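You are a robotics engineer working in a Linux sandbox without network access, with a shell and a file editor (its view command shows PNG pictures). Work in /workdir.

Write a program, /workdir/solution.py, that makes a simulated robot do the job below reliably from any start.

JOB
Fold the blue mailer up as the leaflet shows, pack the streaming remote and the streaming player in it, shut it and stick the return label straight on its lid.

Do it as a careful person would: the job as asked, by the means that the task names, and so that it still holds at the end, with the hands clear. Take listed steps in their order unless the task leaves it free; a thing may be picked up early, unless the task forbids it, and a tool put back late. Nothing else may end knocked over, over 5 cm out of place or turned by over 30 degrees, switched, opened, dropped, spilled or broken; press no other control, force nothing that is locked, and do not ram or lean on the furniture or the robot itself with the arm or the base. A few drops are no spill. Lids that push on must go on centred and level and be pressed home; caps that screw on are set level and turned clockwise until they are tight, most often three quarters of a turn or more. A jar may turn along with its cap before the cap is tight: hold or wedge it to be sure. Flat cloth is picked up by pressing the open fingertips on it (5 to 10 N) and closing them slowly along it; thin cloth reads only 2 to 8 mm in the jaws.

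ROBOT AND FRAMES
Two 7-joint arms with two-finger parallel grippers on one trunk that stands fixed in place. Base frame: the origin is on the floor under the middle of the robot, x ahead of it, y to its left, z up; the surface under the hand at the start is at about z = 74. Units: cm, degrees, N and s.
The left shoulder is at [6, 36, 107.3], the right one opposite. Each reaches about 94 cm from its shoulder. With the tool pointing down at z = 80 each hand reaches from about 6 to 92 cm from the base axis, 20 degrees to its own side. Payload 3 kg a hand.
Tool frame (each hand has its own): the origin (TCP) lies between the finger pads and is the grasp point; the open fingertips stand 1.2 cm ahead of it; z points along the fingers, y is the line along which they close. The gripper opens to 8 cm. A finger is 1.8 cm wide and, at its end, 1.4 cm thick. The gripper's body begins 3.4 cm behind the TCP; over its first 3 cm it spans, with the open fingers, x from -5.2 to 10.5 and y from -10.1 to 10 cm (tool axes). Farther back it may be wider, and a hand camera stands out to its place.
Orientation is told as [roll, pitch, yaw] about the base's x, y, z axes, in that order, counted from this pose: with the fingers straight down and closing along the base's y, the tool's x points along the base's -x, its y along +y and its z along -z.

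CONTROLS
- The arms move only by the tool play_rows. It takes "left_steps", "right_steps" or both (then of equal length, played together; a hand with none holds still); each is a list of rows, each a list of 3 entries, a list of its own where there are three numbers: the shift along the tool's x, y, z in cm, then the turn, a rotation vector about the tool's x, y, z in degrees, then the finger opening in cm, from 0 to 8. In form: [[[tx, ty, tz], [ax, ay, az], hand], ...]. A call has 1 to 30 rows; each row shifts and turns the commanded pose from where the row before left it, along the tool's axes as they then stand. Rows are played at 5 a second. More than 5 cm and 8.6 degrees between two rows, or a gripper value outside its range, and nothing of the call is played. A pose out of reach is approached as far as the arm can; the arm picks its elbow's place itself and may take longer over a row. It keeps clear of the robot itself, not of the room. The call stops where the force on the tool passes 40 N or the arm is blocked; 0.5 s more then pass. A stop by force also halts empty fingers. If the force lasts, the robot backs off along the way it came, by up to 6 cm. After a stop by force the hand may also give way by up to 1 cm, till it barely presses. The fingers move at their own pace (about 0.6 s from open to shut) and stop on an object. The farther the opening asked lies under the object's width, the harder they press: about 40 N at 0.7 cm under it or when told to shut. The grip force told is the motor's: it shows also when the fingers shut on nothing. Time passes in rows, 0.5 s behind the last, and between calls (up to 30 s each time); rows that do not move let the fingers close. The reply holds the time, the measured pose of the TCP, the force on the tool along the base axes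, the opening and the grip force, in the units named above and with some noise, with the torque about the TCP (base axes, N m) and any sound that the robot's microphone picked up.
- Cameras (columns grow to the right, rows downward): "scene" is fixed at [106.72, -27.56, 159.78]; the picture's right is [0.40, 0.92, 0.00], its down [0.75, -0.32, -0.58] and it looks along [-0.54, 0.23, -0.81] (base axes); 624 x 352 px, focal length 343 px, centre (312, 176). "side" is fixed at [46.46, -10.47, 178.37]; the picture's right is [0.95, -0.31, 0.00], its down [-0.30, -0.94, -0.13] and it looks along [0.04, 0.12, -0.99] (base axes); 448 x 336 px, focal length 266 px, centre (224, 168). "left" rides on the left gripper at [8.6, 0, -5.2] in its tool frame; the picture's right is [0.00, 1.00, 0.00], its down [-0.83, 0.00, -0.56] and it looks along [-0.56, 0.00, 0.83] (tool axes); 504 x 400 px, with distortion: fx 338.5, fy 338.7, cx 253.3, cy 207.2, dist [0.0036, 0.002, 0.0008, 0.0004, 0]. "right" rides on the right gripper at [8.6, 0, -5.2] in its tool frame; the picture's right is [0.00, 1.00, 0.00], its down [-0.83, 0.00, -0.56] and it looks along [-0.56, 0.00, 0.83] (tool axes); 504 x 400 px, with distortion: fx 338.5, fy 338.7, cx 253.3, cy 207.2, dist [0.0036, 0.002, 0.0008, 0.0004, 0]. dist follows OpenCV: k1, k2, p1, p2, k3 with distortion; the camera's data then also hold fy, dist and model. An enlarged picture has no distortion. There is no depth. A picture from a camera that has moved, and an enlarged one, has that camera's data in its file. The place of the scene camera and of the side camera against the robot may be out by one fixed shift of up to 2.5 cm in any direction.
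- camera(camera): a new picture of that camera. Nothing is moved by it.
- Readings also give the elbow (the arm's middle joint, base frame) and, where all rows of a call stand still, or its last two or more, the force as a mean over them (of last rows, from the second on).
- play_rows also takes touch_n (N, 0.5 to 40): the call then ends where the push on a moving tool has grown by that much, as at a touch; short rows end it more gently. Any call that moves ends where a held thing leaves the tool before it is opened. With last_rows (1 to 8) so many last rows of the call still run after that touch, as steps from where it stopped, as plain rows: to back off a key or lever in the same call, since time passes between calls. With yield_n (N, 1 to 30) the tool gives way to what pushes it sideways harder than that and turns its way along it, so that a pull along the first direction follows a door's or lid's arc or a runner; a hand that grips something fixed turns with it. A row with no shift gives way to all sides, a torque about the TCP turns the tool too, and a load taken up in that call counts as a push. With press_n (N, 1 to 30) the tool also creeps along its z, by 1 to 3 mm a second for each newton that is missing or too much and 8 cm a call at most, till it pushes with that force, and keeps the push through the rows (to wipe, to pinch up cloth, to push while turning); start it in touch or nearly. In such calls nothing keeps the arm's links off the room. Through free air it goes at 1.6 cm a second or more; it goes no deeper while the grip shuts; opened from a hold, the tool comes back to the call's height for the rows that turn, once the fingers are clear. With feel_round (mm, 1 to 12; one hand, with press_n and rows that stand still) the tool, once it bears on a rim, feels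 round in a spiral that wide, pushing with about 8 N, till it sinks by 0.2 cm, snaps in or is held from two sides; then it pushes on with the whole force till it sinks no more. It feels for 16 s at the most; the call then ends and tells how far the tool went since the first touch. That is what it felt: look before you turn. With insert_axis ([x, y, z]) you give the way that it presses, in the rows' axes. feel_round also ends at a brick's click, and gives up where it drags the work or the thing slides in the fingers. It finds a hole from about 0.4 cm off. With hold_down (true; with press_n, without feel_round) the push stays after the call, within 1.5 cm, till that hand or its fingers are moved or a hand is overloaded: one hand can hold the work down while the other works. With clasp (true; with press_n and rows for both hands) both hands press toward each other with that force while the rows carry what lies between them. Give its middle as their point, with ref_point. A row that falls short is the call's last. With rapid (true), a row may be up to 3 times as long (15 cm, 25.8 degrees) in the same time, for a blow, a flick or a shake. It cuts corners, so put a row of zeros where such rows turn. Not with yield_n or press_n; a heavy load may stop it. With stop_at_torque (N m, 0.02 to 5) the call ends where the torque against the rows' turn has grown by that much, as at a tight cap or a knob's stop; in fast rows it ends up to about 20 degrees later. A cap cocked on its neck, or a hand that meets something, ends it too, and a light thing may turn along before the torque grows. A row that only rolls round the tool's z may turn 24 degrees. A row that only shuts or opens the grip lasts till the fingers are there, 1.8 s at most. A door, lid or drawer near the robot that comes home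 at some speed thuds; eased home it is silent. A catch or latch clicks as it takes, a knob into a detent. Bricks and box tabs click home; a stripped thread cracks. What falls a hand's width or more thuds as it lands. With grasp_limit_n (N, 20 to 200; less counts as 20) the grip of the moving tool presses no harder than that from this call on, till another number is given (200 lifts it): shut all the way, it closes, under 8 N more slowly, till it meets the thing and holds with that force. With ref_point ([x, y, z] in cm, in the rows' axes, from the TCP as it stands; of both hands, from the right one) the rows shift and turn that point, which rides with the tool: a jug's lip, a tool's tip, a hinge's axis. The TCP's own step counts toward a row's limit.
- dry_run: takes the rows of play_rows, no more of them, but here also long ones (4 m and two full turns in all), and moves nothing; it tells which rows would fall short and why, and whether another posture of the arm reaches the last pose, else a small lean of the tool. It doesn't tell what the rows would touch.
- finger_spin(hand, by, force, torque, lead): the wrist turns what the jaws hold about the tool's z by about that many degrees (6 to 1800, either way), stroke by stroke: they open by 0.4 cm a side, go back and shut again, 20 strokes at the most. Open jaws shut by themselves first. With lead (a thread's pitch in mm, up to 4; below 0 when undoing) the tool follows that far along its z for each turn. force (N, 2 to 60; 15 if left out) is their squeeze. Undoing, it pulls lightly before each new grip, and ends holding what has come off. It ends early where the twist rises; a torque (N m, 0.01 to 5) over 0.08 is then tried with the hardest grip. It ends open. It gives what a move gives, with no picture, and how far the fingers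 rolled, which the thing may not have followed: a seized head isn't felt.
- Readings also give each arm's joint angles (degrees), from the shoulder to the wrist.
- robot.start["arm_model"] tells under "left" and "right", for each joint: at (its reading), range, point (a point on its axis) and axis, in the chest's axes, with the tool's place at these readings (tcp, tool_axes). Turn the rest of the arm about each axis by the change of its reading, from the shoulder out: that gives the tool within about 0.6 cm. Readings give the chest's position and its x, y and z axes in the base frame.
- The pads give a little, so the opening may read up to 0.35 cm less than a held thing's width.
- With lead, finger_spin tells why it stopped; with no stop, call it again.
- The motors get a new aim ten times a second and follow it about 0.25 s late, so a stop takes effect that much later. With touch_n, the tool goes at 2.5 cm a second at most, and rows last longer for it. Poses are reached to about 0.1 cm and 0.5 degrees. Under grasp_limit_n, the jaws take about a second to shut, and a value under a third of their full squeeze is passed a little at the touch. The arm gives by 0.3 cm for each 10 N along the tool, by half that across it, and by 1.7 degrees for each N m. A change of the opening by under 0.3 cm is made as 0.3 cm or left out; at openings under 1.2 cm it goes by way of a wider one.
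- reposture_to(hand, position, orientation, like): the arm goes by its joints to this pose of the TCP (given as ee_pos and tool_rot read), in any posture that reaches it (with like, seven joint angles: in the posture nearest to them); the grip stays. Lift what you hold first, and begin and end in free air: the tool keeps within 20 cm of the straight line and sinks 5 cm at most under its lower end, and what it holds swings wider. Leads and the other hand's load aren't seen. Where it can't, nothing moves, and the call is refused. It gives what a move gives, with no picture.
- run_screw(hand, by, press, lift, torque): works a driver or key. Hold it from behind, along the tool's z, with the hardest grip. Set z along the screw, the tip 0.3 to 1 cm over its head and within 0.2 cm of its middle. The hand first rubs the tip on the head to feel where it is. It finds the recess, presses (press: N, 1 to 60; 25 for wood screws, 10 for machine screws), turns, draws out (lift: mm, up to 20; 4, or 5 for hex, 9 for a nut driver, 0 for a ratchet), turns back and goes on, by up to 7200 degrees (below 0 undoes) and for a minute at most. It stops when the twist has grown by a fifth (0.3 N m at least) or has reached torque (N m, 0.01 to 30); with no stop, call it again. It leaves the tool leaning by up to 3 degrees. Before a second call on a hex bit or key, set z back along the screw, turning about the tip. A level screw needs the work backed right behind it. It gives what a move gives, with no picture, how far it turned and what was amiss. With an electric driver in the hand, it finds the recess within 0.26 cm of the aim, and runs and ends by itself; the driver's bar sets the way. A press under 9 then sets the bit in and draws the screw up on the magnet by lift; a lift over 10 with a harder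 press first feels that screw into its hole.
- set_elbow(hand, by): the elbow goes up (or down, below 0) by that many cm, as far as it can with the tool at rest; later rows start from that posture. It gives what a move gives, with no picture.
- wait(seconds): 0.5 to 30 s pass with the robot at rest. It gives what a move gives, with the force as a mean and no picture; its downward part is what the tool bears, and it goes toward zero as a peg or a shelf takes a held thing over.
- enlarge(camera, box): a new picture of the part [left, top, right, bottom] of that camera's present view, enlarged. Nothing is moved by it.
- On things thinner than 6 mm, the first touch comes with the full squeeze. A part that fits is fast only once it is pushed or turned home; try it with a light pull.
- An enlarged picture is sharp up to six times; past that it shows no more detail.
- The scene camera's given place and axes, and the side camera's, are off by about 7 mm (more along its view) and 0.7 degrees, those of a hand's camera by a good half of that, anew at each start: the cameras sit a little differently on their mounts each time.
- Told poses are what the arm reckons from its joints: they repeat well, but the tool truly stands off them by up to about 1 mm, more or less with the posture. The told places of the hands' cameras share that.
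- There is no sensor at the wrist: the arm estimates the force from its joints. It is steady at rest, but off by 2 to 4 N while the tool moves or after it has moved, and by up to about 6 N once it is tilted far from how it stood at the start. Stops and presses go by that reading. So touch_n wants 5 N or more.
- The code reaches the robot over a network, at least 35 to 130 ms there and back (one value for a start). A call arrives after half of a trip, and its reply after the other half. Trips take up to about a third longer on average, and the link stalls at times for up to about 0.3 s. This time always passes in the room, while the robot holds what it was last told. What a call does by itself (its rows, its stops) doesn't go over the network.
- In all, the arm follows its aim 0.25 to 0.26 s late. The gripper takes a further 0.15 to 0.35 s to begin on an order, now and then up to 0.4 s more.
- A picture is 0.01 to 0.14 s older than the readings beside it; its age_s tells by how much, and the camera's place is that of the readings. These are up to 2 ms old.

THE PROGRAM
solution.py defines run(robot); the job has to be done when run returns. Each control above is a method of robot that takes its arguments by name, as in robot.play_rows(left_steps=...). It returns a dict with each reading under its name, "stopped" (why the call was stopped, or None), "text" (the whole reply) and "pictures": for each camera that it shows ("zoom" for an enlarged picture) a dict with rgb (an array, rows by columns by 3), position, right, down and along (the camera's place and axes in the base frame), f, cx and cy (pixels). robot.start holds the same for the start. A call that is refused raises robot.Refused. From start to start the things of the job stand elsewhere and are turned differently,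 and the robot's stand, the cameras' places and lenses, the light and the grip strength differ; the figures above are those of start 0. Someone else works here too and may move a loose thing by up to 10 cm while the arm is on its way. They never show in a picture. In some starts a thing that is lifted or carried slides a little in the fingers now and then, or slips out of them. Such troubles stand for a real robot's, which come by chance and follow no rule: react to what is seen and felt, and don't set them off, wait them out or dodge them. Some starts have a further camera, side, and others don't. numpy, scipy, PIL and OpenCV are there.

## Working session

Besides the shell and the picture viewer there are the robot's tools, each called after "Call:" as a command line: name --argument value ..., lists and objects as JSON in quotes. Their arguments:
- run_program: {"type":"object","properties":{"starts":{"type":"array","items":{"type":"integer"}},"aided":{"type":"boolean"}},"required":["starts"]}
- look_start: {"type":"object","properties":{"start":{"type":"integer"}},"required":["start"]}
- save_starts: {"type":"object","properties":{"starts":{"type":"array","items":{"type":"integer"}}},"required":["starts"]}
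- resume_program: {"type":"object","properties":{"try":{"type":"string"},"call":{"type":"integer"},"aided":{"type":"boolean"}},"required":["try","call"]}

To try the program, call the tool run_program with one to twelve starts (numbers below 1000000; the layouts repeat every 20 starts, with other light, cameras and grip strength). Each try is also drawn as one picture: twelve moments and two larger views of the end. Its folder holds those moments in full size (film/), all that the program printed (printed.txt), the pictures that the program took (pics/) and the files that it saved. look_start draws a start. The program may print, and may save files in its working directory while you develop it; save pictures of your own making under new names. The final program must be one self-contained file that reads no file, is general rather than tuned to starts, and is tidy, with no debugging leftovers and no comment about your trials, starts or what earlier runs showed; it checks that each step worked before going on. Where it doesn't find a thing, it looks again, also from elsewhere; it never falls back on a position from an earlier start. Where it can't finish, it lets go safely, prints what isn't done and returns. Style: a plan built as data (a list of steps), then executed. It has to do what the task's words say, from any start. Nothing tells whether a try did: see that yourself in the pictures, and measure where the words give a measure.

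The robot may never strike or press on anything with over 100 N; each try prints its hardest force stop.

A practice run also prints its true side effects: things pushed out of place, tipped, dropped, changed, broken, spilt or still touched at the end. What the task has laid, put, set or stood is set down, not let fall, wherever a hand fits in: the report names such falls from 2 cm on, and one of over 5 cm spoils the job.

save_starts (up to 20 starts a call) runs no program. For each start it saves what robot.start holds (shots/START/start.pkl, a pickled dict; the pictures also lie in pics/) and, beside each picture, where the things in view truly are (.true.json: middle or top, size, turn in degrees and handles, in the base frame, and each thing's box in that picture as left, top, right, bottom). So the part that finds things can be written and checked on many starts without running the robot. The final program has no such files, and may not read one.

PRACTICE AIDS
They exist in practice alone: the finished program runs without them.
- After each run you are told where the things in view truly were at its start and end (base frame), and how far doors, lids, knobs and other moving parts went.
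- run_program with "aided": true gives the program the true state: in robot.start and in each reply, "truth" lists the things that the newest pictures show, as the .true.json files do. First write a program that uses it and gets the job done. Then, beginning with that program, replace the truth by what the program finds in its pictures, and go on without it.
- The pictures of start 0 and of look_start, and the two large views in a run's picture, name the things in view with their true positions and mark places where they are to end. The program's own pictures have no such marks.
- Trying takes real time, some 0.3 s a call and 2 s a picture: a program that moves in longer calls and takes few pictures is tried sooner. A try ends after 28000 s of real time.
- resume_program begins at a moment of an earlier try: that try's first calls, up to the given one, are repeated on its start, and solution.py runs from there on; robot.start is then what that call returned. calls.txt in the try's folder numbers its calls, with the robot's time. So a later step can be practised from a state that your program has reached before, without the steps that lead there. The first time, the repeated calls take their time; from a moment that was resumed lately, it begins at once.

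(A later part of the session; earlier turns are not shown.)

Call:
resume_program --try "083_start12" --call 168 --aided true

```text
start 12: the program ran to its end; ended at 1049 s after 283 calls; force stops 2, the hardest at 40 N; side effects: none; picture: runs/084_start12/film.png
truly, at the start (base frame, cm): blue mailer middle [55.3, -5.3, 74.1], turned -87.0 degrees; streaming remote middle [47.3, 25.4, 74.8], turned -68.0 degrees; blue mailer inside top [55.7, -5.3, 74.3], turned -87.0 degrees; streaming player middle [65.1, 24.0, 74.8], turned -109.0 degrees; return label middle [59.4, -44.0, 81.5], turned -78.0 degrees; blue mailer right inner wall middle [56.2, -24.1, 74.1], turned to 0.0 degrees (shut 90.0, open 0.0); blue mailer right wall top middle [56.1, -20.9, 74.1], turned to 0.0 degrees (shut 90.0, open 0.0); blue mailer right outer wall middle [55.9, -17.6, 74.1], turned to -0.0 degrees (shut 90.0, open 0.0); blue mailer right front ear middle [47.7, -17.1, 74.1], turned to -0.0 degrees (shut 90.0, open 0.0); blue mailer right back ear middle [64.1, -16.3, 74.1], turned to 0.0 degrees (shut 90.0, open 0.0); label feeder middle [63.4, -43.1, 77.7], turned -78.0 degrees; blue mailer front wall middle [47.0, -5.8, 74.1], turned to 0.0 degrees (shut 90.0, open 0.0); blue mailer right lid wing middle [72.4, -14.8, 74.1], turned to 0.0 degrees (shut 90.0, open 0.0); blue mailer left inner wall middle [54.3, 13.5, 74.1], turned to 0.0 degrees (shut 90.0, open 0.0); blue mailer back wall middle [63.6, -4.9, 74.1], turned to -0.0 degrees (shut 90.0, open 0.0); blue mailer left wall top middle [54.5, 10.2, 74.1], turned to 0.0 degrees (shut 90.0, open 0.0)
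truly, at the end (base frame, cm): blue mailer middle [69.3, 4.4, 74.1], turned -78.0 degrees; streaming remote middle [42.5, 48.5, 74.8], turned 0.0 degrees; blue mailer inside top [69.7, 4.5, 74.3], turned -78.0 degrees; streaming player middle [54.1, 44.1, 74.8], turned -109.0 degrees; return label middle [59.4, -44.0, 81.5], turned -78.0 degrees; label feeder middle [63.4, -43.1, 77.7], turned -78.0 degrees; bottom letter boxes door middle [69.7, -70.6, 107.0], turned to 0.0 degrees (shut 0.0, open 105.0); blue mailer left lid wing middle [69.6, 13.0, 84.7], turned to 87.3 degrees (shut 90.0, open 0.0); blue mailer tuck flap middle [69.9, 4.5, 91.1], turned to 57.5 degrees (shut 90.0, open 0.0); blue mailer left wall top middle [67.4, 13.2, 80.1], turned to 80.3 degrees (shut 90.0, open 0.0); teal t-shirt middle [78.0, 43.3, 78.1], its own corners (two of the hem, then the upper outer ends) [[84.4, 43.3, 74.6], [78.3, 43.1, 74.6], [74.5, 52.7, 74.6], [83.0, 35.2, 74.6]], the middle of its top edge [70.4, 46.2, 75.1], 18% lying open; blue mailer left front ear middle [64.4, 12.6, 77.0], turned to 89.5 degrees (shut 90.0, open 0.0)
truly, parts that move: blue mailer right inner wall turns from 90 (shut) to 0 (open) degrees: 0 at the start, 0 to 113.8 on the way, 85.6 at the end; blue mailer right wall top turns from 90 (shut) to 0 (open) degrees: 0 at the start, 0 to 93.7 on the way, 93.7 at the end; blue mailer right outer wall turns from 90 (shut) to 0 (open) degrees: -0 at the start, -0 to 93.7 on the way, 89.6 at the end; blue mailer right front ear turns from 90 (shut) to 0 (open) degrees: -0 at the start, -29.4 to 145.7 on the way, 89.5 at the end; blue mailer right back ear turns from 90 (shut) to 0 (open) degrees: 0 at the start, -1.3 to 166.8 on the way, 89.5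 at the end; blue mailer front wall turns from 90 (shut) to 0 (open) degrees: 0 at the start, 0 to 150.4 on the way, 89.6 at the end; blue mailer right lid wing turns from 90 (shut) to 0 (open) degrees: 0 at the start, -4.5 to 67.3 on the way, 34.8 at the end; blue mailer left inner wall turns from 90 (shut) to 0 (open) degrees: 0 at the start, 0 to 111.6 on the way, 98.9 at the end
fold the right wing in: the crease ('wing', -1) stands at 153 degrees
fold the right wing in: stopped in row 13 (left hand): the force on the tool passed its limit at 40 N (the readings are from after the stop); the commanded pose is now the measured one
fold the right wing in: stopped in row 13 (left hand): the force on the tool passed its limit at 40 N (the readings are from after the stop); the commanded pose is now the measured one
fold the right wing in: the card is not between the fingers
Not done: fold the right wing in; fold the tuck flap in; pack the remote; pack the player; bring the lid over; tuck the lid in; press the lid home; lay the label on the lid; press the label on
```

```bash
cd /workdir; ./lg 3 170
```

```text
/workdir/runs/084_start12
== 6 crease the front wall @168 t344 real0
  look@181 m0 (55.38 0.11 -0.4) B=66 | err (0.08 0.01 0.6) 
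  STOP@187 crease_front:894 stopped in row 17 (right hand): the force on the tool changed by as much as was asked; the commanded pose now 
  look@198 m9/10/10/10 (56.30 0.16 1.8) F=84 B=67 LI=4 LFE=3 RFE=-13 | err (0.10 -0.04 -0.2) LFE+15 
== 7 fold the left ears in @198 t419 real104
  look@225 m8/8/8/8 (56.32 0.18 1.8) F=85 B=59 LFE=67 LBE=89 RFE=-13 | err (0.02 -0.02 -0.2) LFE-8 
== 8 fold the right ears in @225 t497 real299
  look@238 m6 (55.18 1.97 0.3) F=85 B=60 LFE=66 RFE=-13 | err (0.08 -0.03 0.3) LFE-9 
  look@265 m9/9/9/9 (55.24 2.03 0.4) F=85 B=58 LFE=72 RFE=70 RBE=89 | err (0.04 0.03 0.4) 
== 9 raise the right side wall @265 t596 real516
  look@288 m9/9/9/9 (55.33 2.05 0.3) F=85 B=58 LFE=72 RO=45 RT=-4 RBE=91 | err (0.03 0.05 0.3) RT-5 
== 10 raise the left side wall @288 t654 real649
  look@301 m3 (55.13 0.03 0.3) F=85 B=59 LI=4 LFE=72 RO=43 RBE=91 | err (0.03 0.03 0.3) LI+4 RT-4 
  look@324 m3 (55.22 0.12 2.6) F=85 B=59 LO=36 LT=7 LI=7 RO=43 RBE=91 | err (0.02 0.02 -0.4) LO-4 LT+6 LI+6 
== 11 roll the right inner wall in and lock it @324 t737 real795
  look@337 m4 (55.07 1.94 -0.2) F=84 B=59 LT=5 LBE=89 RO=42 RFE=81 RBE=91 | err (0.07 0.04 -0.2) 
  look@367 m0 (54.91 1.97 -0.1) F=83 B=80 lid=2 LO=39 RO=83 RT=80 RI=106 RFE=100 RBE=102 | err (0.01 -0.03 -0.1) 
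== 12 roll the left inner wall in and lock it @367 t838 real966
  >>@382 latch:998 heard: click, click
  look@393 m36/1 (54.97 1.86 -0.1) F=93 B=84 lid=3 LO=87 LT=85 LI=102 LFE=86 LBE=79 RI=106 RFE=100 RBE=102 | err (-0.03 -0.04 -0.1) LT+5 LBE-11 RT+4 
== 13 fold the left wing in @393 t903 real1064
  look@410 m0 (54.73 2.11 0.2) LW=90 RI=100 | err (0.13 0.01 0.2) LT+7 RT+10 
== 14 fold the right wing in @410 t948 real1128
  look@427 m9/9/9/9 (59.60 2.46 6.4) lid=13 LI=100 LFE=85 LBE=83 RFE=86 RW=153 | err (0.10 0.06 0.4) tuck+4 LT+6 LFE-4 LBE-6 RW+116 
PRINT fold the right wing in: the crease ('wing', -1) stands at 153 degrees
  look@429 m8/9/9/9 (59.76 2.51 6.5) lid=12 LI=100 RW=147 | err (0.26 0.11 0.5) LW+7 RW+110 
== 14 fold the right wing in @429 t993 real1204
  STOP@430 pinch:725 stopped in row 13 (left hand): the force on the tool passed its limit at 40 N (the readings are from after the
  >>@430 pinch:725 heard: click, click
PRINT fold the right wing in: stopped in row 13 (left hand): the force on the tool passed its limit at 40 N (the readings are from after the stop); the commanded pose is 
  look@436 m9/9/9/9 (59.81 2.47 6.8) lid=12 tuck=6 RT=88 RW=148 | err (0.11 -0.03 0.8) tuck+5 LT+4 LW+7 RW+111 
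== 14 fold the right wing in @436 t1014 real1222
  STOP@437 pinch:725 stopped in row 13 (left hand): the force on the tool passed its limit at 40 N (the readings are from after the
PRINT fold the right wing in: stopped in row 13 (left hand): the force on the tool passed its limit at 40 N (the readings are from after the stop); the commanded pose is 
  look@443 m8 (59.90 2.53 6.9) lid=14 tuck=5 LFE=86 RT=88 RFE=85 RW=153 | err (0.10 0.03 -0.1) tuck+4 LT+6 LFE-4 RW+117 
== 14 fold the right wing in @443 t1029 real1237
PRINT fold the right wing in: the card is not between the fingers
END @451 real1253
```

```bash
cd /workdir && wc -l src/*.py && cat src/a_core.py
```

```text
  208 src/a_core.py
  203 src/b_eyes.py
  148 src/c_things.py
  546 src/d_steps.py
  119 src/e_pack.py
   96 src/f_plan.py
   86 src/z_dev.py
 1406 total
import re
from collections import namedtuple

import numpy as np
import cv2
from scipy.spatial.transform import Rotation

HANDS = ('left', 'right')
SIDE = {'left': 1, 'right': -1}
HAND = {1: 'left', -1: 'right'}
X, Y, Z = np.eye(3)
DOWN = np.diag([-1.0, 1.0, -1.0])
TIP = 1.2           # fingertips ahead of the TCP
TABLE = 74.0


class Trouble(Exception):
    """A step did not come out as it should."""


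def vec(*a):
    return np.array(a, float)


def cs(deg):
    return np.cos(np.radians(deg)), np.sin(np.radians(deg))


def rot(axis, deg):
    axis = np.asarray(axis, float)
    return Rotation.from_rotvec(axis / np.linalg.norm(axis) * np.radians(deg)).as_matrix()


def ori(yaw=0.0, lean=0.0, to=0.0):
    """Fingers down, turned by yaw; then the body leaned by `lean` toward the azimuth `to`."""
    c, s = cs(to)
    return rot([-s, c, 0], lean) @ rot(Z, yaw) @ DOWN


def wrap(deg, middle=0.0, period=360.0):
    return (deg - middle + period / 2) % period - period / 2 + middle


class Frame:
    """A place and a turn about the vertical."""

    def __init__(self, origin, yaw):
        self.o, self.yaw, self.M = np.array(origin, float), float(yaw), rot(Z, yaw)

    def point(self, p):
        return self.o + np.asarray(p, float) @ self.M.T

    def local(self, p):
        return (np.asarray(p, float) - self.o) @ self.M

    def pose(self, tip, R, grip):
        return self.point(tip), self.M @ R, grip

    def sub(self, origin, yaw):
        return Frame(self.point(origin), self.yaw + yaw)


def at(place, R, grip, part):
    """The pose that puts `part` (tool axes, from between the fingertips) at `place`."""
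    return np.asarray(place, float) - R @ np.asarray(part, float), R, grip


def shifted(pose, by, grip=None):
    return pose[0] + np.asarray(by, float), pose[1], pose[2] if grip is None else grip


def tcp(pose):
    return pose[0] - TIP * pose[1][:, 2]


def row(a, b):
    """The row that takes a hand from one pose to the next."""
    spin = Rotation.from_matrix(a[1].T @ b[1]).as_rotvec(degrees=True)
    return [((tcp(b) - tcp(a)) @ a[1]).round(5).tolist(), spin.round(5).tolist(), float(np.clip(b[2], 0, 8))]


def reading(reply, h):
    """The pose of a hand as the robot tells it."""
    R = Rotation.from_euler('xyz', reply[h + '_tool_rot'], degrees=True).as_matrix() @ DOWN
    return np.array(reply[h + '_ee_pos']) + TIP * R[:, 2], R, float(np.clip(reply[h + '_gripper_width'], 0, 8))


# Out of the way, with the hand's camera looking at the work from the side.
PARK = {h: (vec(50, 36 * s, 111), ori(-90 * s, 16, 90 * s), 8.0) for h, s in SIDE.items()}


class Arms:
    """Both arms. A pose is (point between the fingertips, tool axes, opening) in the base frame."""

    def __init__(self, robot):
        self.robot, self.reply = robot, robot.start
        self.pose = {h: self.measured(h) for h in HANDS}

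    def measured(self, h):
        return reading(self.reply, h)

    def width(self, h):
        return self.reply[h + '_gripper_width']

    def force(self, h):
        return np.array(self.reply[h + '_contact_force'])

    def resync(self, h):
        self.pose[h] = self.measured(h)[:2] + (self.pose[h][2],)

    def split(self, paths, step, turn):
        """The poses of each path, one for each row, with all hands in step."""
        paths = {h: [p] if isinstance(p, tuple) else list(p) for h, p in paths.items()}
        poses = {h: [self.pose[h]] for h in paths}
        for k in range(max(map(len, paths.values()))):
            legs = {h: (poses[h][-1], path[min(k, len(path) - 1)]) for h, path in paths.items()}
            spins = {h: Rotation.from_matrix(a[1].T @ b[1]).as_rotvec() for h, (a, b) in legs.items()}
            n = int(np.ceil(max(max(np.linalg.norm(tcp(b) - tcp(a)) / step, np.degrees(np.linalg.norm(spins[h])) / turn, 1)
                                for h, (a, b) in legs.items())))
            for h, ((p, R, g), (q, _, opening)) in legs.items():
                poses[h] += [(p + (q - p) * f, R @ Rotation.from_rotvec(spins[h] * f).as_matrix(), g + (opening - g) * f)
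                             for f in np.arange(1, n + 1) / n]
        return {h: path[1:] for h, path in poses.items()}

    def play(self, paths, step=3.0, turn=8.0, rest=0, again=0, **options):
        """Take each hand through its poses, going on `again` times after a stop. Returns why it stopped for good, or None."""
        poses = {h: path + path[-1:] * rest for h, path in self.split(paths, step, turn).items()}
        while all(poses.values()):
            rows = {h + '_steps': [row(a, b) for a, b in zip([self.pose[h]] + path, path[:30])] for h, path in poses.items()}
            self.reply = self.robot.play_rows(**rows, **options)
            short = re.search(r'out of reach.*short by ([\d.]+) cm.*', self.reply['text'])
            stopped = self.reply['stopped'] or short and short[0]
            found = re.search(r'row (\d+)', stopped or '')
            done = int(found[1]) - 1 if found else 30
            for h, path in poses.items():
                self.pose[h], poses[h] = path[:done + bool(found)][-1], path[done:]
            if stopped:
                for h in poses:
                    self.resync(h)
                again -= 0.1 if 'held thing' in stopped or short and float(short[1]) < 1 else 1
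                if not found or again <= -1:
                    return stopped
                if short:
                    poses = {h: path[1:] for h, path in poses.items()}
                if all(poses.values()):
                    poses = {h: lead + poses[h][1:] for h, lead in self.split({h: p[0] for h, p in poses.items()}, 0.3, 2.0).items()}
        return None

    def both(self, paths, **options):
        """A move that has to run to its end."""
        stopped = self.play(paths, **options)
        if stopped:
            raise Trouble(stopped)

    def move(self, h, path, **options):
        self.both({h: path}, **options)

    def settle(self, h, path, **options):
        """A move that ends in free air, where the measured place is taken as the commanded one."""
        self.move(h, path, rest=2, **options)
        self.pose[h] = (self.measured(h)[0],) + self.pose[h][1:]

    def grip(self, h, opening, **options):
        self.move(h, self.pose[h][:2] + (opening,), rest=2, **options)

    def rise(self, h, height):
        p, R, g = self.pose[h]
        if p[2] < height - 0.5:
            self.play({h: (vec(p[0], p[1], height), R, g)}, step=4.0, again=2)

    def swing(self, h, goal, like):
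        """Go by the joints, into the posture nearest to `like`."""
        angles = Rotation.from_matrix(goal[1] @ DOWN).as_euler('xyz', degrees=True)
        self.reply = self.robot.reposture_to(hand=h, position=tcp(goal).tolist(), orientation=angles.tolist(), like=list(like))
        self.resync(h)
        self.settle(h, goal)

    def parked(self, h):
        return np.linalg.norm(self.pose[h][0] - PARK[h][0]) < 1

    def park(self, h, height):
        """Up to `height`, then by the joints to the side, which also leaves the wrist unflipped."""
        if not self.parked(h):
            self.rise(h, height)
            self.swing(h, PARK[h], (0, -20, -6, 133, 15, 69, -101))

    @staticmethod
    def heading(h, R):
        """The tool's yaw, counted within the range that this wrist turns through."""
        x, y, z, w = Rotation.from_matrix(R @ DOWN).as_quat()
        return wrap(np.degrees(2 * np.arctan2(z, w)), -105.0 * SIDE[h])

    def travel(self, h, goal, height):
        """Up to `height`, across while turning the way the wrist allows, and down to the goal."""
        self.rise(h, height)
        if abs(self.reply[h + '_joint angles'][4]) > 100:
            self.park(h, height)
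        top, R, g = self.pose[h]
        q, S, opening = goal
        over = vec(q[0], q[1], max(q[2], height))
        a, b = self.heading(h, R), self.heading(h, S)
        lean = [Rotation.from_matrix(T @ ori(yaw).T).as_rotvec() for T, yaw in ((R, a), (S, b))]
        n = int(abs(b - a) // 45) + 1
        path = []
        for f in np.arange(1, n + 1) / n:
            tilt = Rotation.from_rotvec(lean[0] + (lean[1] - lean[0]) * f).as_matrix()
            path.append((top + (over - top) * f, tilt @ ori(a + (b - a) * f), opening))
        self.settle(h, path + [goal], step=4.0)
```

```bash
cd /workdir && cat src/b_eyes.py src/c_things.py
```

```text
# ---------------------------------------------------------------- seeing

LENS, LENS_AXIS = vec(8.6, 0, -6.4), vec(-0.56, 0, 0.83)       # a hand's camera, from between its fingertips
HAND_BALLS = [(0, y, -7.5, 4.3) for y in (-7.5, -4, 0, 4, 7.5)] + [(8.8, 0, -7.5, 3), (5, 0, -9.5, 2.2), (0, 0, -13, 7.5), (0, 0, -20, 7.5)]


def arm_balls(reply, h, fingers_only):
    """Balls (x, y, z, radius) that cover an arm."""
    tip, R, opening = reading(reply, h)
    balls = [(0, s * (opening / 2 + y), z, r) for s in (1, -1) for y, z, r in ((0.7, -0.8, 1.5), (1, -2.2, 1.7), (1.2, -3.8, 2))]
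    balls = [(*(tip + R @ b[:3]), b[3]) for b in balls + ([] if fingers_only else HAND_BALLS)]
    if not fingers_only:
        elbow, wrist = np.array(reply[h + '_elbow']), tip - 22 * R[:, 2]
        joints = (wrist, elbow, vec(6, 36 * SIDE[h], 107), vec(6, 36 * SIDE[h], TABLE))
        balls += [(*p, 11.5) for a, b in zip(joints, joints[1:]) for p in np.linspace(a, b, 8)]
    return np.array(balls)


class View:
    """A picture, its camera, and which part of it no arm can be hiding."""

    def __init__(self, name, picture, reply, mount):
        self.name, self.mount = name, mount
        self.place = np.array(picture['position'])
        self.axes = np.array([picture[k] for k in ('right', 'down', 'along')])
        self.f, self.centre = vec(picture['f'], picture.get('fy', picture['f'])), vec(picture['cx'], picture['cy']) - 0.5
        K = np.array([[self.f[0], 0, self.centre[0]], [0, self.f[1], self.centre[1]], [0, 0, 1]])
        rgb = cv2.undistort(np.ascontiguousarray(picture['rgb']), K, np.array(picture.get('dist', [0] * 5), float))
        rgb = cv2.GaussianBlur(rgb.astype(np.float32), (0, 0), 0.8)
        r, g, b = np.moveaxis(rgb, -1, 0)
        warm = np.clip(r - b, 0, None) * (r > g) * (g > b) * (b > 0.45 * r)
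        self.rgb = rgb / np.median(rgb[warm >= 0.7 * np.percentile(warm, 95)], axis=0)       # the table's wood becomes (1, 1, 1)
        self.free = np.zeros(rgb.shape[:2], np.uint8)
        self.free[3:-3, 3:-3] = 1
        for h in HANDS:
            balls = arm_balls(reply, h, h == name)
            for (x, y), depth, r in zip(self.project(balls[:, :3]), self.local(balls[:, :3])[:, 2], balls[:, 3]):
                if depth > r:
                    slant = np.hypot(1, np.linalg.norm((vec(x, y) - self.centre) / self.f))
                    cv2.circle(self.free, (int(x), int(y)), int(self.f[0] * r * min(slant, 1.5) / depth), 0, -1)

    def camera(self):
        """The camera's place and axes, corrected for how it sits on its mount."""
        error = self.mount[self.name]
        return self.place + error[:3] @ self.axes, cv2.Rodrigues(np.radians(error[3:]))[0] @ self.axes

    def local(self, points):
        place, axes = self.camera()
        return (points - place) @ axes.T

    def project(self, points):
        p = self.local(points)
        return self.centre + self.f * p[..., :2] / np.maximum(p[..., 2:], 1.0)

    def sample(self, image, pixels):
        pixels = pixels.astype(np.float32)
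        return cv2.remap(image, pixels[..., 0], pixels[..., 1], cv2.INTER_LINEAR)

    def scale(self, point):
        """Pixels to a centimetre at that point."""
        return self.f[0] / np.linalg.norm(point - self.place)


def cover(shape, outlines):
    """A mask of the polygons, which are given in pixels."""
    mask = np.zeros(shape, np.uint8)
    for outline in outlines:
        cv2.fillPoly(mask, [np.rint(outline * 16).astype(np.int32)], 1, shift=4)
    return mask


def is_warm(rgb):
    """The colours of table and floor, which can only lie behind a thing."""
    return rgb[..., 2] < 1.35 * rgb[..., 0]


class Fit:
    """Matches a shape to pictures. The shape turns a state and an eye's place into polygons."""

    def __init__(self, shape, views, mask, signal):
        self.shape, self.views = shape, views
        self.signals = [signal(v.rgb) for v in views]
        self.masks = [mask(v.rgb) for v in views]
        self.bare = [is_warm(v.rgb) & ~m for v, m in zip(views, self.masks)]

    @staticmethod
    def outlines(view, faces):
        return np.split(view.project(np.vstack(faces)), np.cumsum([len(f) for f in faces])[:-1])

    def shading(self, view, state, size, zoom):
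        """A small picture of how light the faces should be: light from above leaves the upright ones dark."""
        faces, picture = self.shape(state, view.place), np.zeros(size, np.float32)
        a, b, c = np.array([face[:3] for face in faces]).transpose(1, 0, 2)
        normal, middle = np.cross(b - a, c - b), np.array([face.sum(0) / len(face) for face in faces])
        upward = normal[:, 2] / np.linalg.norm(normal, axis=1) * np.sign(np.sum(normal * (view.place - a), axis=1))
        tones, outlines = np.interp(upward, (0, 0.25, 1), (0.36, 0.6, 1)), self.outlines(view, faces)
        for k in np.argsort(2 * middle[:, 2] - np.linalg.norm(middle - view.place, axis=1)):
            cv2.fillPoly(picture, [np.rint(outlines[k] * (16 * zoom)).astype(np.int32)], tones[k], shift=4)
        return picture

    def scorer(self, state):
        """A function of the state: the area (cm², summed over the views) that the shape covers rightly, less what it covers wrongly."""
        middle, layers = vec(state['x'], state['y'], TABLE), []
        for view, mask, bare in zip(self.views, self.masks, self.bare):
            zoom = min(1.0, 3.5 / view.scale(middle))
            area, tone = view.free / (zoom * view.scale(middle)) ** 2, view.rgb[..., 2]
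            full = np.dstack([np.select([mask, bare], [1, -1], -0.3) * area, mask * area, tone / np.percentile(np.append(tone[mask], 1), 85)])
            small = cv2.warpAffine(full.astype(np.float32), np.diag([zoom, zoom, 1])[:2], tuple(int(n * zoom) for n in mask.shape[::-1]))
            layers.append((view, zoom, *cv2.split(small)))

        def score(s):
            total = 0.0
            for view, zoom, vote, weight, tone in layers:
                shading = self.shading(view, s, vote.shape, zoom)
                on = np.flatnonzero(shading)
                total += vote.take(on).sum() - weight.take(on) @ np.clip(2.5 * np.abs(shading.take(on) - tone.take(on)) - 0.3, 0, 0.8)
            return total

        return score

    def misfit(self, state):
        """The largest area (cm²) in any view where the picture and the shape disagree, in and close around the shape."""
        areas = []
        for view, mask, bare in zip(self.views, self.masks, self.bare):
            scale, shape = view.scale(vec(state['x'], state['y'], TABLE)), cover(mask.shape, self.outlines(view, self.shape(state, view.place)))
            near = cv2.distanceTransform(1 - shape, cv2.DIST_L2, 3) < 3 * scale
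            wrong = (np.where(shape, bare, mask) & near & (view.free > 0)).astype(np.uint8)
            areas.append(cv2.morphologyEx(wrong, cv2.MORPH_OPEN, np.ones((int(0.9 * scale),) * 2, np.uint8)).sum() / scale ** 2)
        return max(areas)

    def search(self, state, spread, rounds=(1.0, 1.0, 0.5, 0.25, 0.12)):
        """Rough fit: try each value in turn over its spread, in ever finer steps."""
        score, guess = self.scorer(state), state

        def worth(s):
            return score(s) - sum(((s[k] - guess[k]) / spread[k]) ** 2 for k in spread)

        best = worth(state)
        for fine in rounds:
            for key, width in spread.items():
                for trial in [{**state, key: state[key] + d * width * fine / 4} for d in (-4, -3, -2, -1, 1, 2, 3, 4)]:
                    value = worth(trial)
                    if value > best:
                        best, state = value, trial
        return state

    def edges(self, k, state, reach):
        """Points along the silhouette (as weights on the corners), their normals, and where the picture has its edge."""
        view = self.views[k]
        outlines = self.outlines(view, self.shape(state, view.place))
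        scale, first, rows = view.scale(vec(state['x'], state['y'], TABLE)), 0, []
        for outline in outlines:
            side = np.roll(outline, -1, 0) - outline
            outward = np.sign(np.sum(outline[:, 0] * side[:, 1] - outline[:, 1] * side[:, 0]))
            for i, length in enumerate(np.linalg.norm(side, axis=1)):
                n = int(min(length / (0.5 * scale), 60))
                rows += [(first + i, first + (i + 1) % len(side), (j + 0.5) / n, *(outward * vec(side[i, 1], -side[i, 0]) / length)) for j in range(n)]
            first += len(side)
        rows, corners = np.array(rows).reshape(-1, 5), np.vstack(outlines)
        a, b, f, normal = rows[:, 0].astype(int), rows[:, 1].astype(int), rows[:, 2:3], rows[:, 3:]
        points = corners[a] * (1 - f) + corners[b] * f
        offsets = np.arange(-int(reach * scale) - 3, int(reach * scale) + 4)
        lines = points[:, None] + normal[:, None] * offsets[:, None]
        covered = view.sample(cover(view.free.shape, outlines), lines)
        keep = ~covered[:, offsets >= 2].any(1) & view.sample(view.free, lines).all(1)
        profile = view.sample(self.signals[k], lines)
        drop = profile[:, :-2] - profile[:, 2:]
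        peak = np.argmax(drop[:, 1:-1] * (1 - 0.4 * np.abs(offsets[2:-2]) / offsets[-1]), axis=1) + 1
        left, mid, right = (drop[np.arange(len(peak)), peak + d] for d in (-1, 0, 1))
        keep &= (mid > 0.06) & (mid >= left) & (mid >= right)
        found = offsets[peak + 1] + 0.5 * (left - right) / np.minimum(left - 2 * mid + right, -1e-5)
        return [x[keep] for x in (a, b, f, normal / scale, points + normal * found[:, None])]

    def refine(self, state, spread, mounts=(), reaches=(0.8, 0.8, 0.5, 0.5, 0.3, 0.3)):
        """Fine fit on the edges; the mounts of the named cameras are fitted along. Also returns how many edge points agree."""
        keys, mount = list(spread), self.views[0].mount
        sigma = np.concatenate([[spread[k] for k in keys]] + [[0.5] * 3 + [0.6] * 3] * len(mounts))
        prior = np.concatenate([[state[k] for k in keys], np.zeros(6 * len(mounts))])
        x = np.concatenate([prior[:len(keys)]] + [mount[c] for c in mounts])

        def unpack(x):
            mount.update(zip(mounts, x[len(keys):].reshape(-1, 6)))
            return {**state, **dict(zip(keys, x))}

        def misses(x):
            s, out = unpack(x), []
            for view, (a, b, f, normal, target) in zip(self.views, edges):
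                corners = view.project(np.vstack(self.shape(s, view.place)))
                out.append(np.sum((corners[a] * (1 - f) + corners[b] * f - target) * normal, axis=1))
            return np.concatenate(out)

        for reach in reaches:
            edges = [self.edges(k, unpack(x), reach) for k in range(len(self.views))]
            miss = misses(x)
            J = np.array([misses(x + step) - miss for step in np.eye(len(x)) * 0.01]).T * 100
            move = np.zeros(len(x))
            for _ in range(5):
                weight = 1 / (1 + ((miss + J @ move) / (reach / 3)) ** 2) ** 2 / 0.2 ** 2
                move = -np.linalg.solve(J.T * weight @ J + np.diag(sigma ** -2.0), J.T @ (weight * miss) + (x - prior) / sigma ** 2)
            x = x + move
        return unpack(x), int(np.sum(np.abs(misses(x)) < 0.15))


# ---------------------------------------------------------------- the things

def both_sides(*half):
    return list(half) + [(u, -v) for u, v in half[::-1]]


FRONT, BACK, SIDE_FOLD = -5.41, 5.39, 9.33
EAR = [(5.7, 9), (11.1, 9), (10.95, 11.65), (9.5, 14.03), (5.7, 14.03)]
# Each panel: its parent, a point on its crease, the way it lies from there, and its outline in the flat blank.
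PANELS = {
    'front': (None, (FRONT, 0), (-1, 0), both_sides((FRONT, 9), (-11.31, 9), (-11.31, 1.15), (-10.35, 0.7))),
    'back': (None, (BACK, 0), (1, 0), both_sides((BACK, 9), (11.3, 9))),
    'lid': ('back', (11.3, 0), (1, 0), both_sides((11.3, 8.3), (21.77, 8.3))),
    'tuck': ('lid', (21.77, 0), (1, 0), both_sides((21.77, 7.8), (25.1, 7.8), (26.55, 7.2), (27.16, 5.8))),
}
for _s in (1, -1):
    for _name, _parent, _v, _outline in (
            ('outer', None, SIDE_FOLD, [(-5.6, SIDE_FOLD), (5.6, SIDE_FOLD), (5.6, 15.24), (-5.6, 15.24)]),
            ('top', ('outer', _s), 15.24, [(-5.15, 15.24), (5.15, 15.24), (5.15, 15.9), (-5.15, 15.9)]),
            ('inner', ('top', _s), 15.9, [(-5.15, 15.9), (5.15, 15.9), (4.85, 21.7), (-4.85, 21.7)]),
            ('front ear', 'front', 9, [(-u, v) for u, v in EAR]),
            ('back ear', 'back', 9, EAR),
            ('wing', 'lid', 8.2, [(11.6, 8.2), (12.35, 10.4), (14.05, 12), (16.3, 13.25), (19.45, 13.25), (21.27, 8.2)])):
        PANELS[_name, _s] = _parent, (0, _v * _s), (0, _s), [(u, v * _s) for u, v in _outline]
CARD = {name: np.array([(u, v, 0) for u, v in panel[3]]) for name, panel in PANELS.items()}
CARD[None] = np.array([(u, v, 0) for u, v in both_sides((FRONT, SIDE_FOLD), (BACK, SIDE_FOLD))])


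def turn_about(axis, deg):
    return cv2.Rodrigues(np.asarray(axis, float) * np.radians(deg))[0]


def panel_frames(state):
    """For each panel, the turn and the shift that take it from the flat blank to its place."""
    frames = {None: (turn_about(Z, state['yaw']), vec(state['x'], state['y'], TABLE + 0.15))}
    for name, (parent, crease, (du, dv), _) in PANELS.items():
        (R, t), fold, crease = frames[parent], turn_about((dv, -du, 0), state[name]), vec(*crease, 0)
        frames[name] = R @ fold, t + R @ (crease - fold @ crease)
    return frames


def mailer_faces(state, eye):
    """The faces of the card that are turned toward the eye."""
    return [CARD[name] @ R.T + t + 0.15 * np.sign((eye - t) @ R[:, 2]) * R[:, 2] for name, (R, t) in panel_frames(state).items()]


def height(state):
    return max(face[:, 2].max() for face in mailer_faces(state, Z))


def is_blue(rgb):
    r, g, b = np.moveaxis(rgb, -1, 0)
    return cv2.dilate(((b > 2.3 * r + 0.05) & (b > 1.55 * g)).astype(np.uint8), np.ones((3, 3), np.uint8)) > 0


def is_white(rgb):
    r, g, b = np.moveaxis(rgb, -1, 0)
    return (b > 1.2 * r) & (r > 0.5)


def is_black(rgb):
    r, g, b = np.moveaxis(rgb, -1, 0)
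    return ((r < 0.25) | (r < 0.55) & (b > 1.15 * r)) & ~is_blue(rgb)


# How a thing shows: which pixels may belong to it, and a signal that drops at its outline.
BLUE = is_blue, lambda rgb: rgb[..., 2] - 1.4 * rgb[..., 0]
WHITE = is_white, lambda rgb: 2 * (rgb[..., 2] - rgb[..., 0])
BLACK = is_black, lambda rgb: -rgb[..., 0]
PAPER = lambda rgb: is_white(rgb) & (rgb[..., 0] > 0.68), lambda rgb: rgb[..., 2]


class Slab:
    """A flat, square-cornered thing; its x runs along its length."""

    def __init__(self, name, length, width, height, colour):
        self.name, self.length, self.width, self.height, self.colour = name, length, width, height, colour

    def corners(self, margin=0.0):
        return np.array([(1, 1, 0), (-1, 1, 0), (-1, -1, 0), (1, -1, 0)]) * (self.length / 2 + margin, self.width / 2 + margin, 0)

    def faces(self, state, eye):
        foot = Frame((state['x'], state['y'], state['z']), state['yaw']).point(self.corners())
        top = foot + self.height * Z
        return [top] + [np.array([foot[k - 1], foot[k], top[k], top[k - 1]]) for k in range(4) if self.height]


REMOTE = Slab('the remote', 13.2, 3.6, 1.6, BLACK)
PLAYER = Slab('the player', 8.8, 5.2, 1.7, WHITE)
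LABEL = Slab('the label', 8.5, 6.0, 0.0, PAPER)
FEEDER = Slab('the feeder', 15.4, 12.0, 7.5, BLACK)      # with the label's free end; its middle lies 2.9 cm beyond the label's

PITCH = 0.25
GRID = np.stack(np.meshgrid(np.arange(15, 100, PITCH), np.arange(-70, 70, PITCH), indexing='ij'), -1)


def from_above(views, mask, z):
    """On the grid at height z: the share of the views that show the mask's colour there, and where any view sees."""
    points, hits, looks = np.dstack([GRID, np.full(GRID.shape[:2], z)]), 0.0, 0.0
    for view in views:
        pixels = view.project(points)
        seen = view.sample(view.free, pixels) * (view.local(points)[..., 2] > 1)
        hits, looks = hits + seen * view.sample(mask(view.rgb).astype(np.float32), pixels), looks + seen
    return (hits / np.maximum(looks, 1)).astype(np.float32), looks > 0


def find_blank(views):
    """The rough state of the flat blank, or None."""
    share, _ = from_above(views, is_blue, TABLE + 0.3)
    n, patch, stats, _ = cv2.connectedComponentsWithStats((share > 0.4).astype(np.uint8))
    if n < 2 or stats[1:, 4].max() * PITCH ** 2 < 500:
        return None
    x, y = GRID[patch == 1 + stats[1:, 4].argmax()].mean(0)
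    fit = Fit(mailer_faces, views, *BLUE)
    trials = [{**dict.fromkeys(PANELS, 0.0), 'x': x - 5.6 * cs(a)[0], 'y': y - 5.6 * cs(a)[1], 'yaw': float(a)} for a in range(-180, 180, 6)]
    return fit.search(max(trials, key=fit.scorer(trials[0])), {'x': 4, 'y': 4, 'yaw': 10})


def find_slab(views, slab, near, within):
    """The place of a thing that rests at the height of `near`, and `within` so many cm of it; or None."""
    z, where = near[2], np.linalg.norm(GRID - near[:2], axis=-1) < within
    share, seen = from_above(views, slab.colour[0], z + 0.7 * slab.height)
    share = np.where(seen, cv2.morphologyEx(share, cv2.MORPH_CLOSE, np.ones((5, 5), np.uint8)), 0.5).astype(np.float32)
    best, half = (0.55, None), int((slab.length / 2 + 3) / PITCH)
    for yaw in range(-90, 90, 6):
        inner, gap, outer = (cover((2 * half + 1,) * 2, [(slab.corners(m) @ rot(Z, yaw).T)[:, 1::-1] / PITCH + half]) for m in (-0.2, 0.6, 1.8))
        match = cv2.filter2D(share, -1, inner / inner.sum() - (outer - gap) / (outer - gap).sum()) * where
        if match.max() > best[0]:
            x, y = GRID.reshape(-1, 2)[match.argmax()]
            best = match.max(), {'x': x, 'y': y, 'z': z, 'yaw': float(yaw)}
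    if best[1] is None:
        return None
    state, _ = Fit(slab.faces, views, *slab.colour).refine(best[1], {'x': 1, 'y': 1, 'yaw': 8}, reaches=(0.5, 0.4, 0.3, 0.3))
    return Frame((state['x'], state['y'], z), state['yaw'])


def find_edge(views, middle, inward):
    """Where the table's top ends, within 15 cm of `middle`; `inward` is the way from the floor onto the top, along x or y."""
    red, seen = from_above(views, lambda rgb: np.minimum(rgb[..., 0], 0.8), TABLE)
    axis = int(inward[1] != 0)
    lines = [GRID[:, 0, 0], GRID[0, :, 1]]
    near = np.ix_(np.abs(lines[0] - middle[0]) < (15, 11)[axis], np.abs(lines[1] - middle[1]) < (30, 15)[axis])
    red, seen, line = np.moveaxis(red[near], axis, 0), np.moveaxis(seen[near], axis, 0), lines[axis][near[axis].ravel()]
    rise = (inward[axis] * (red[2:] - red[:-2]) * (seen[2:] & seen[:-2])).mean(1)
    k = rise[1:-1].argmax() + 1
    return float(np.average(line[k:k + 3], weights=np.maximum(rise[k - 1:k + 2], 1e-6)))
```

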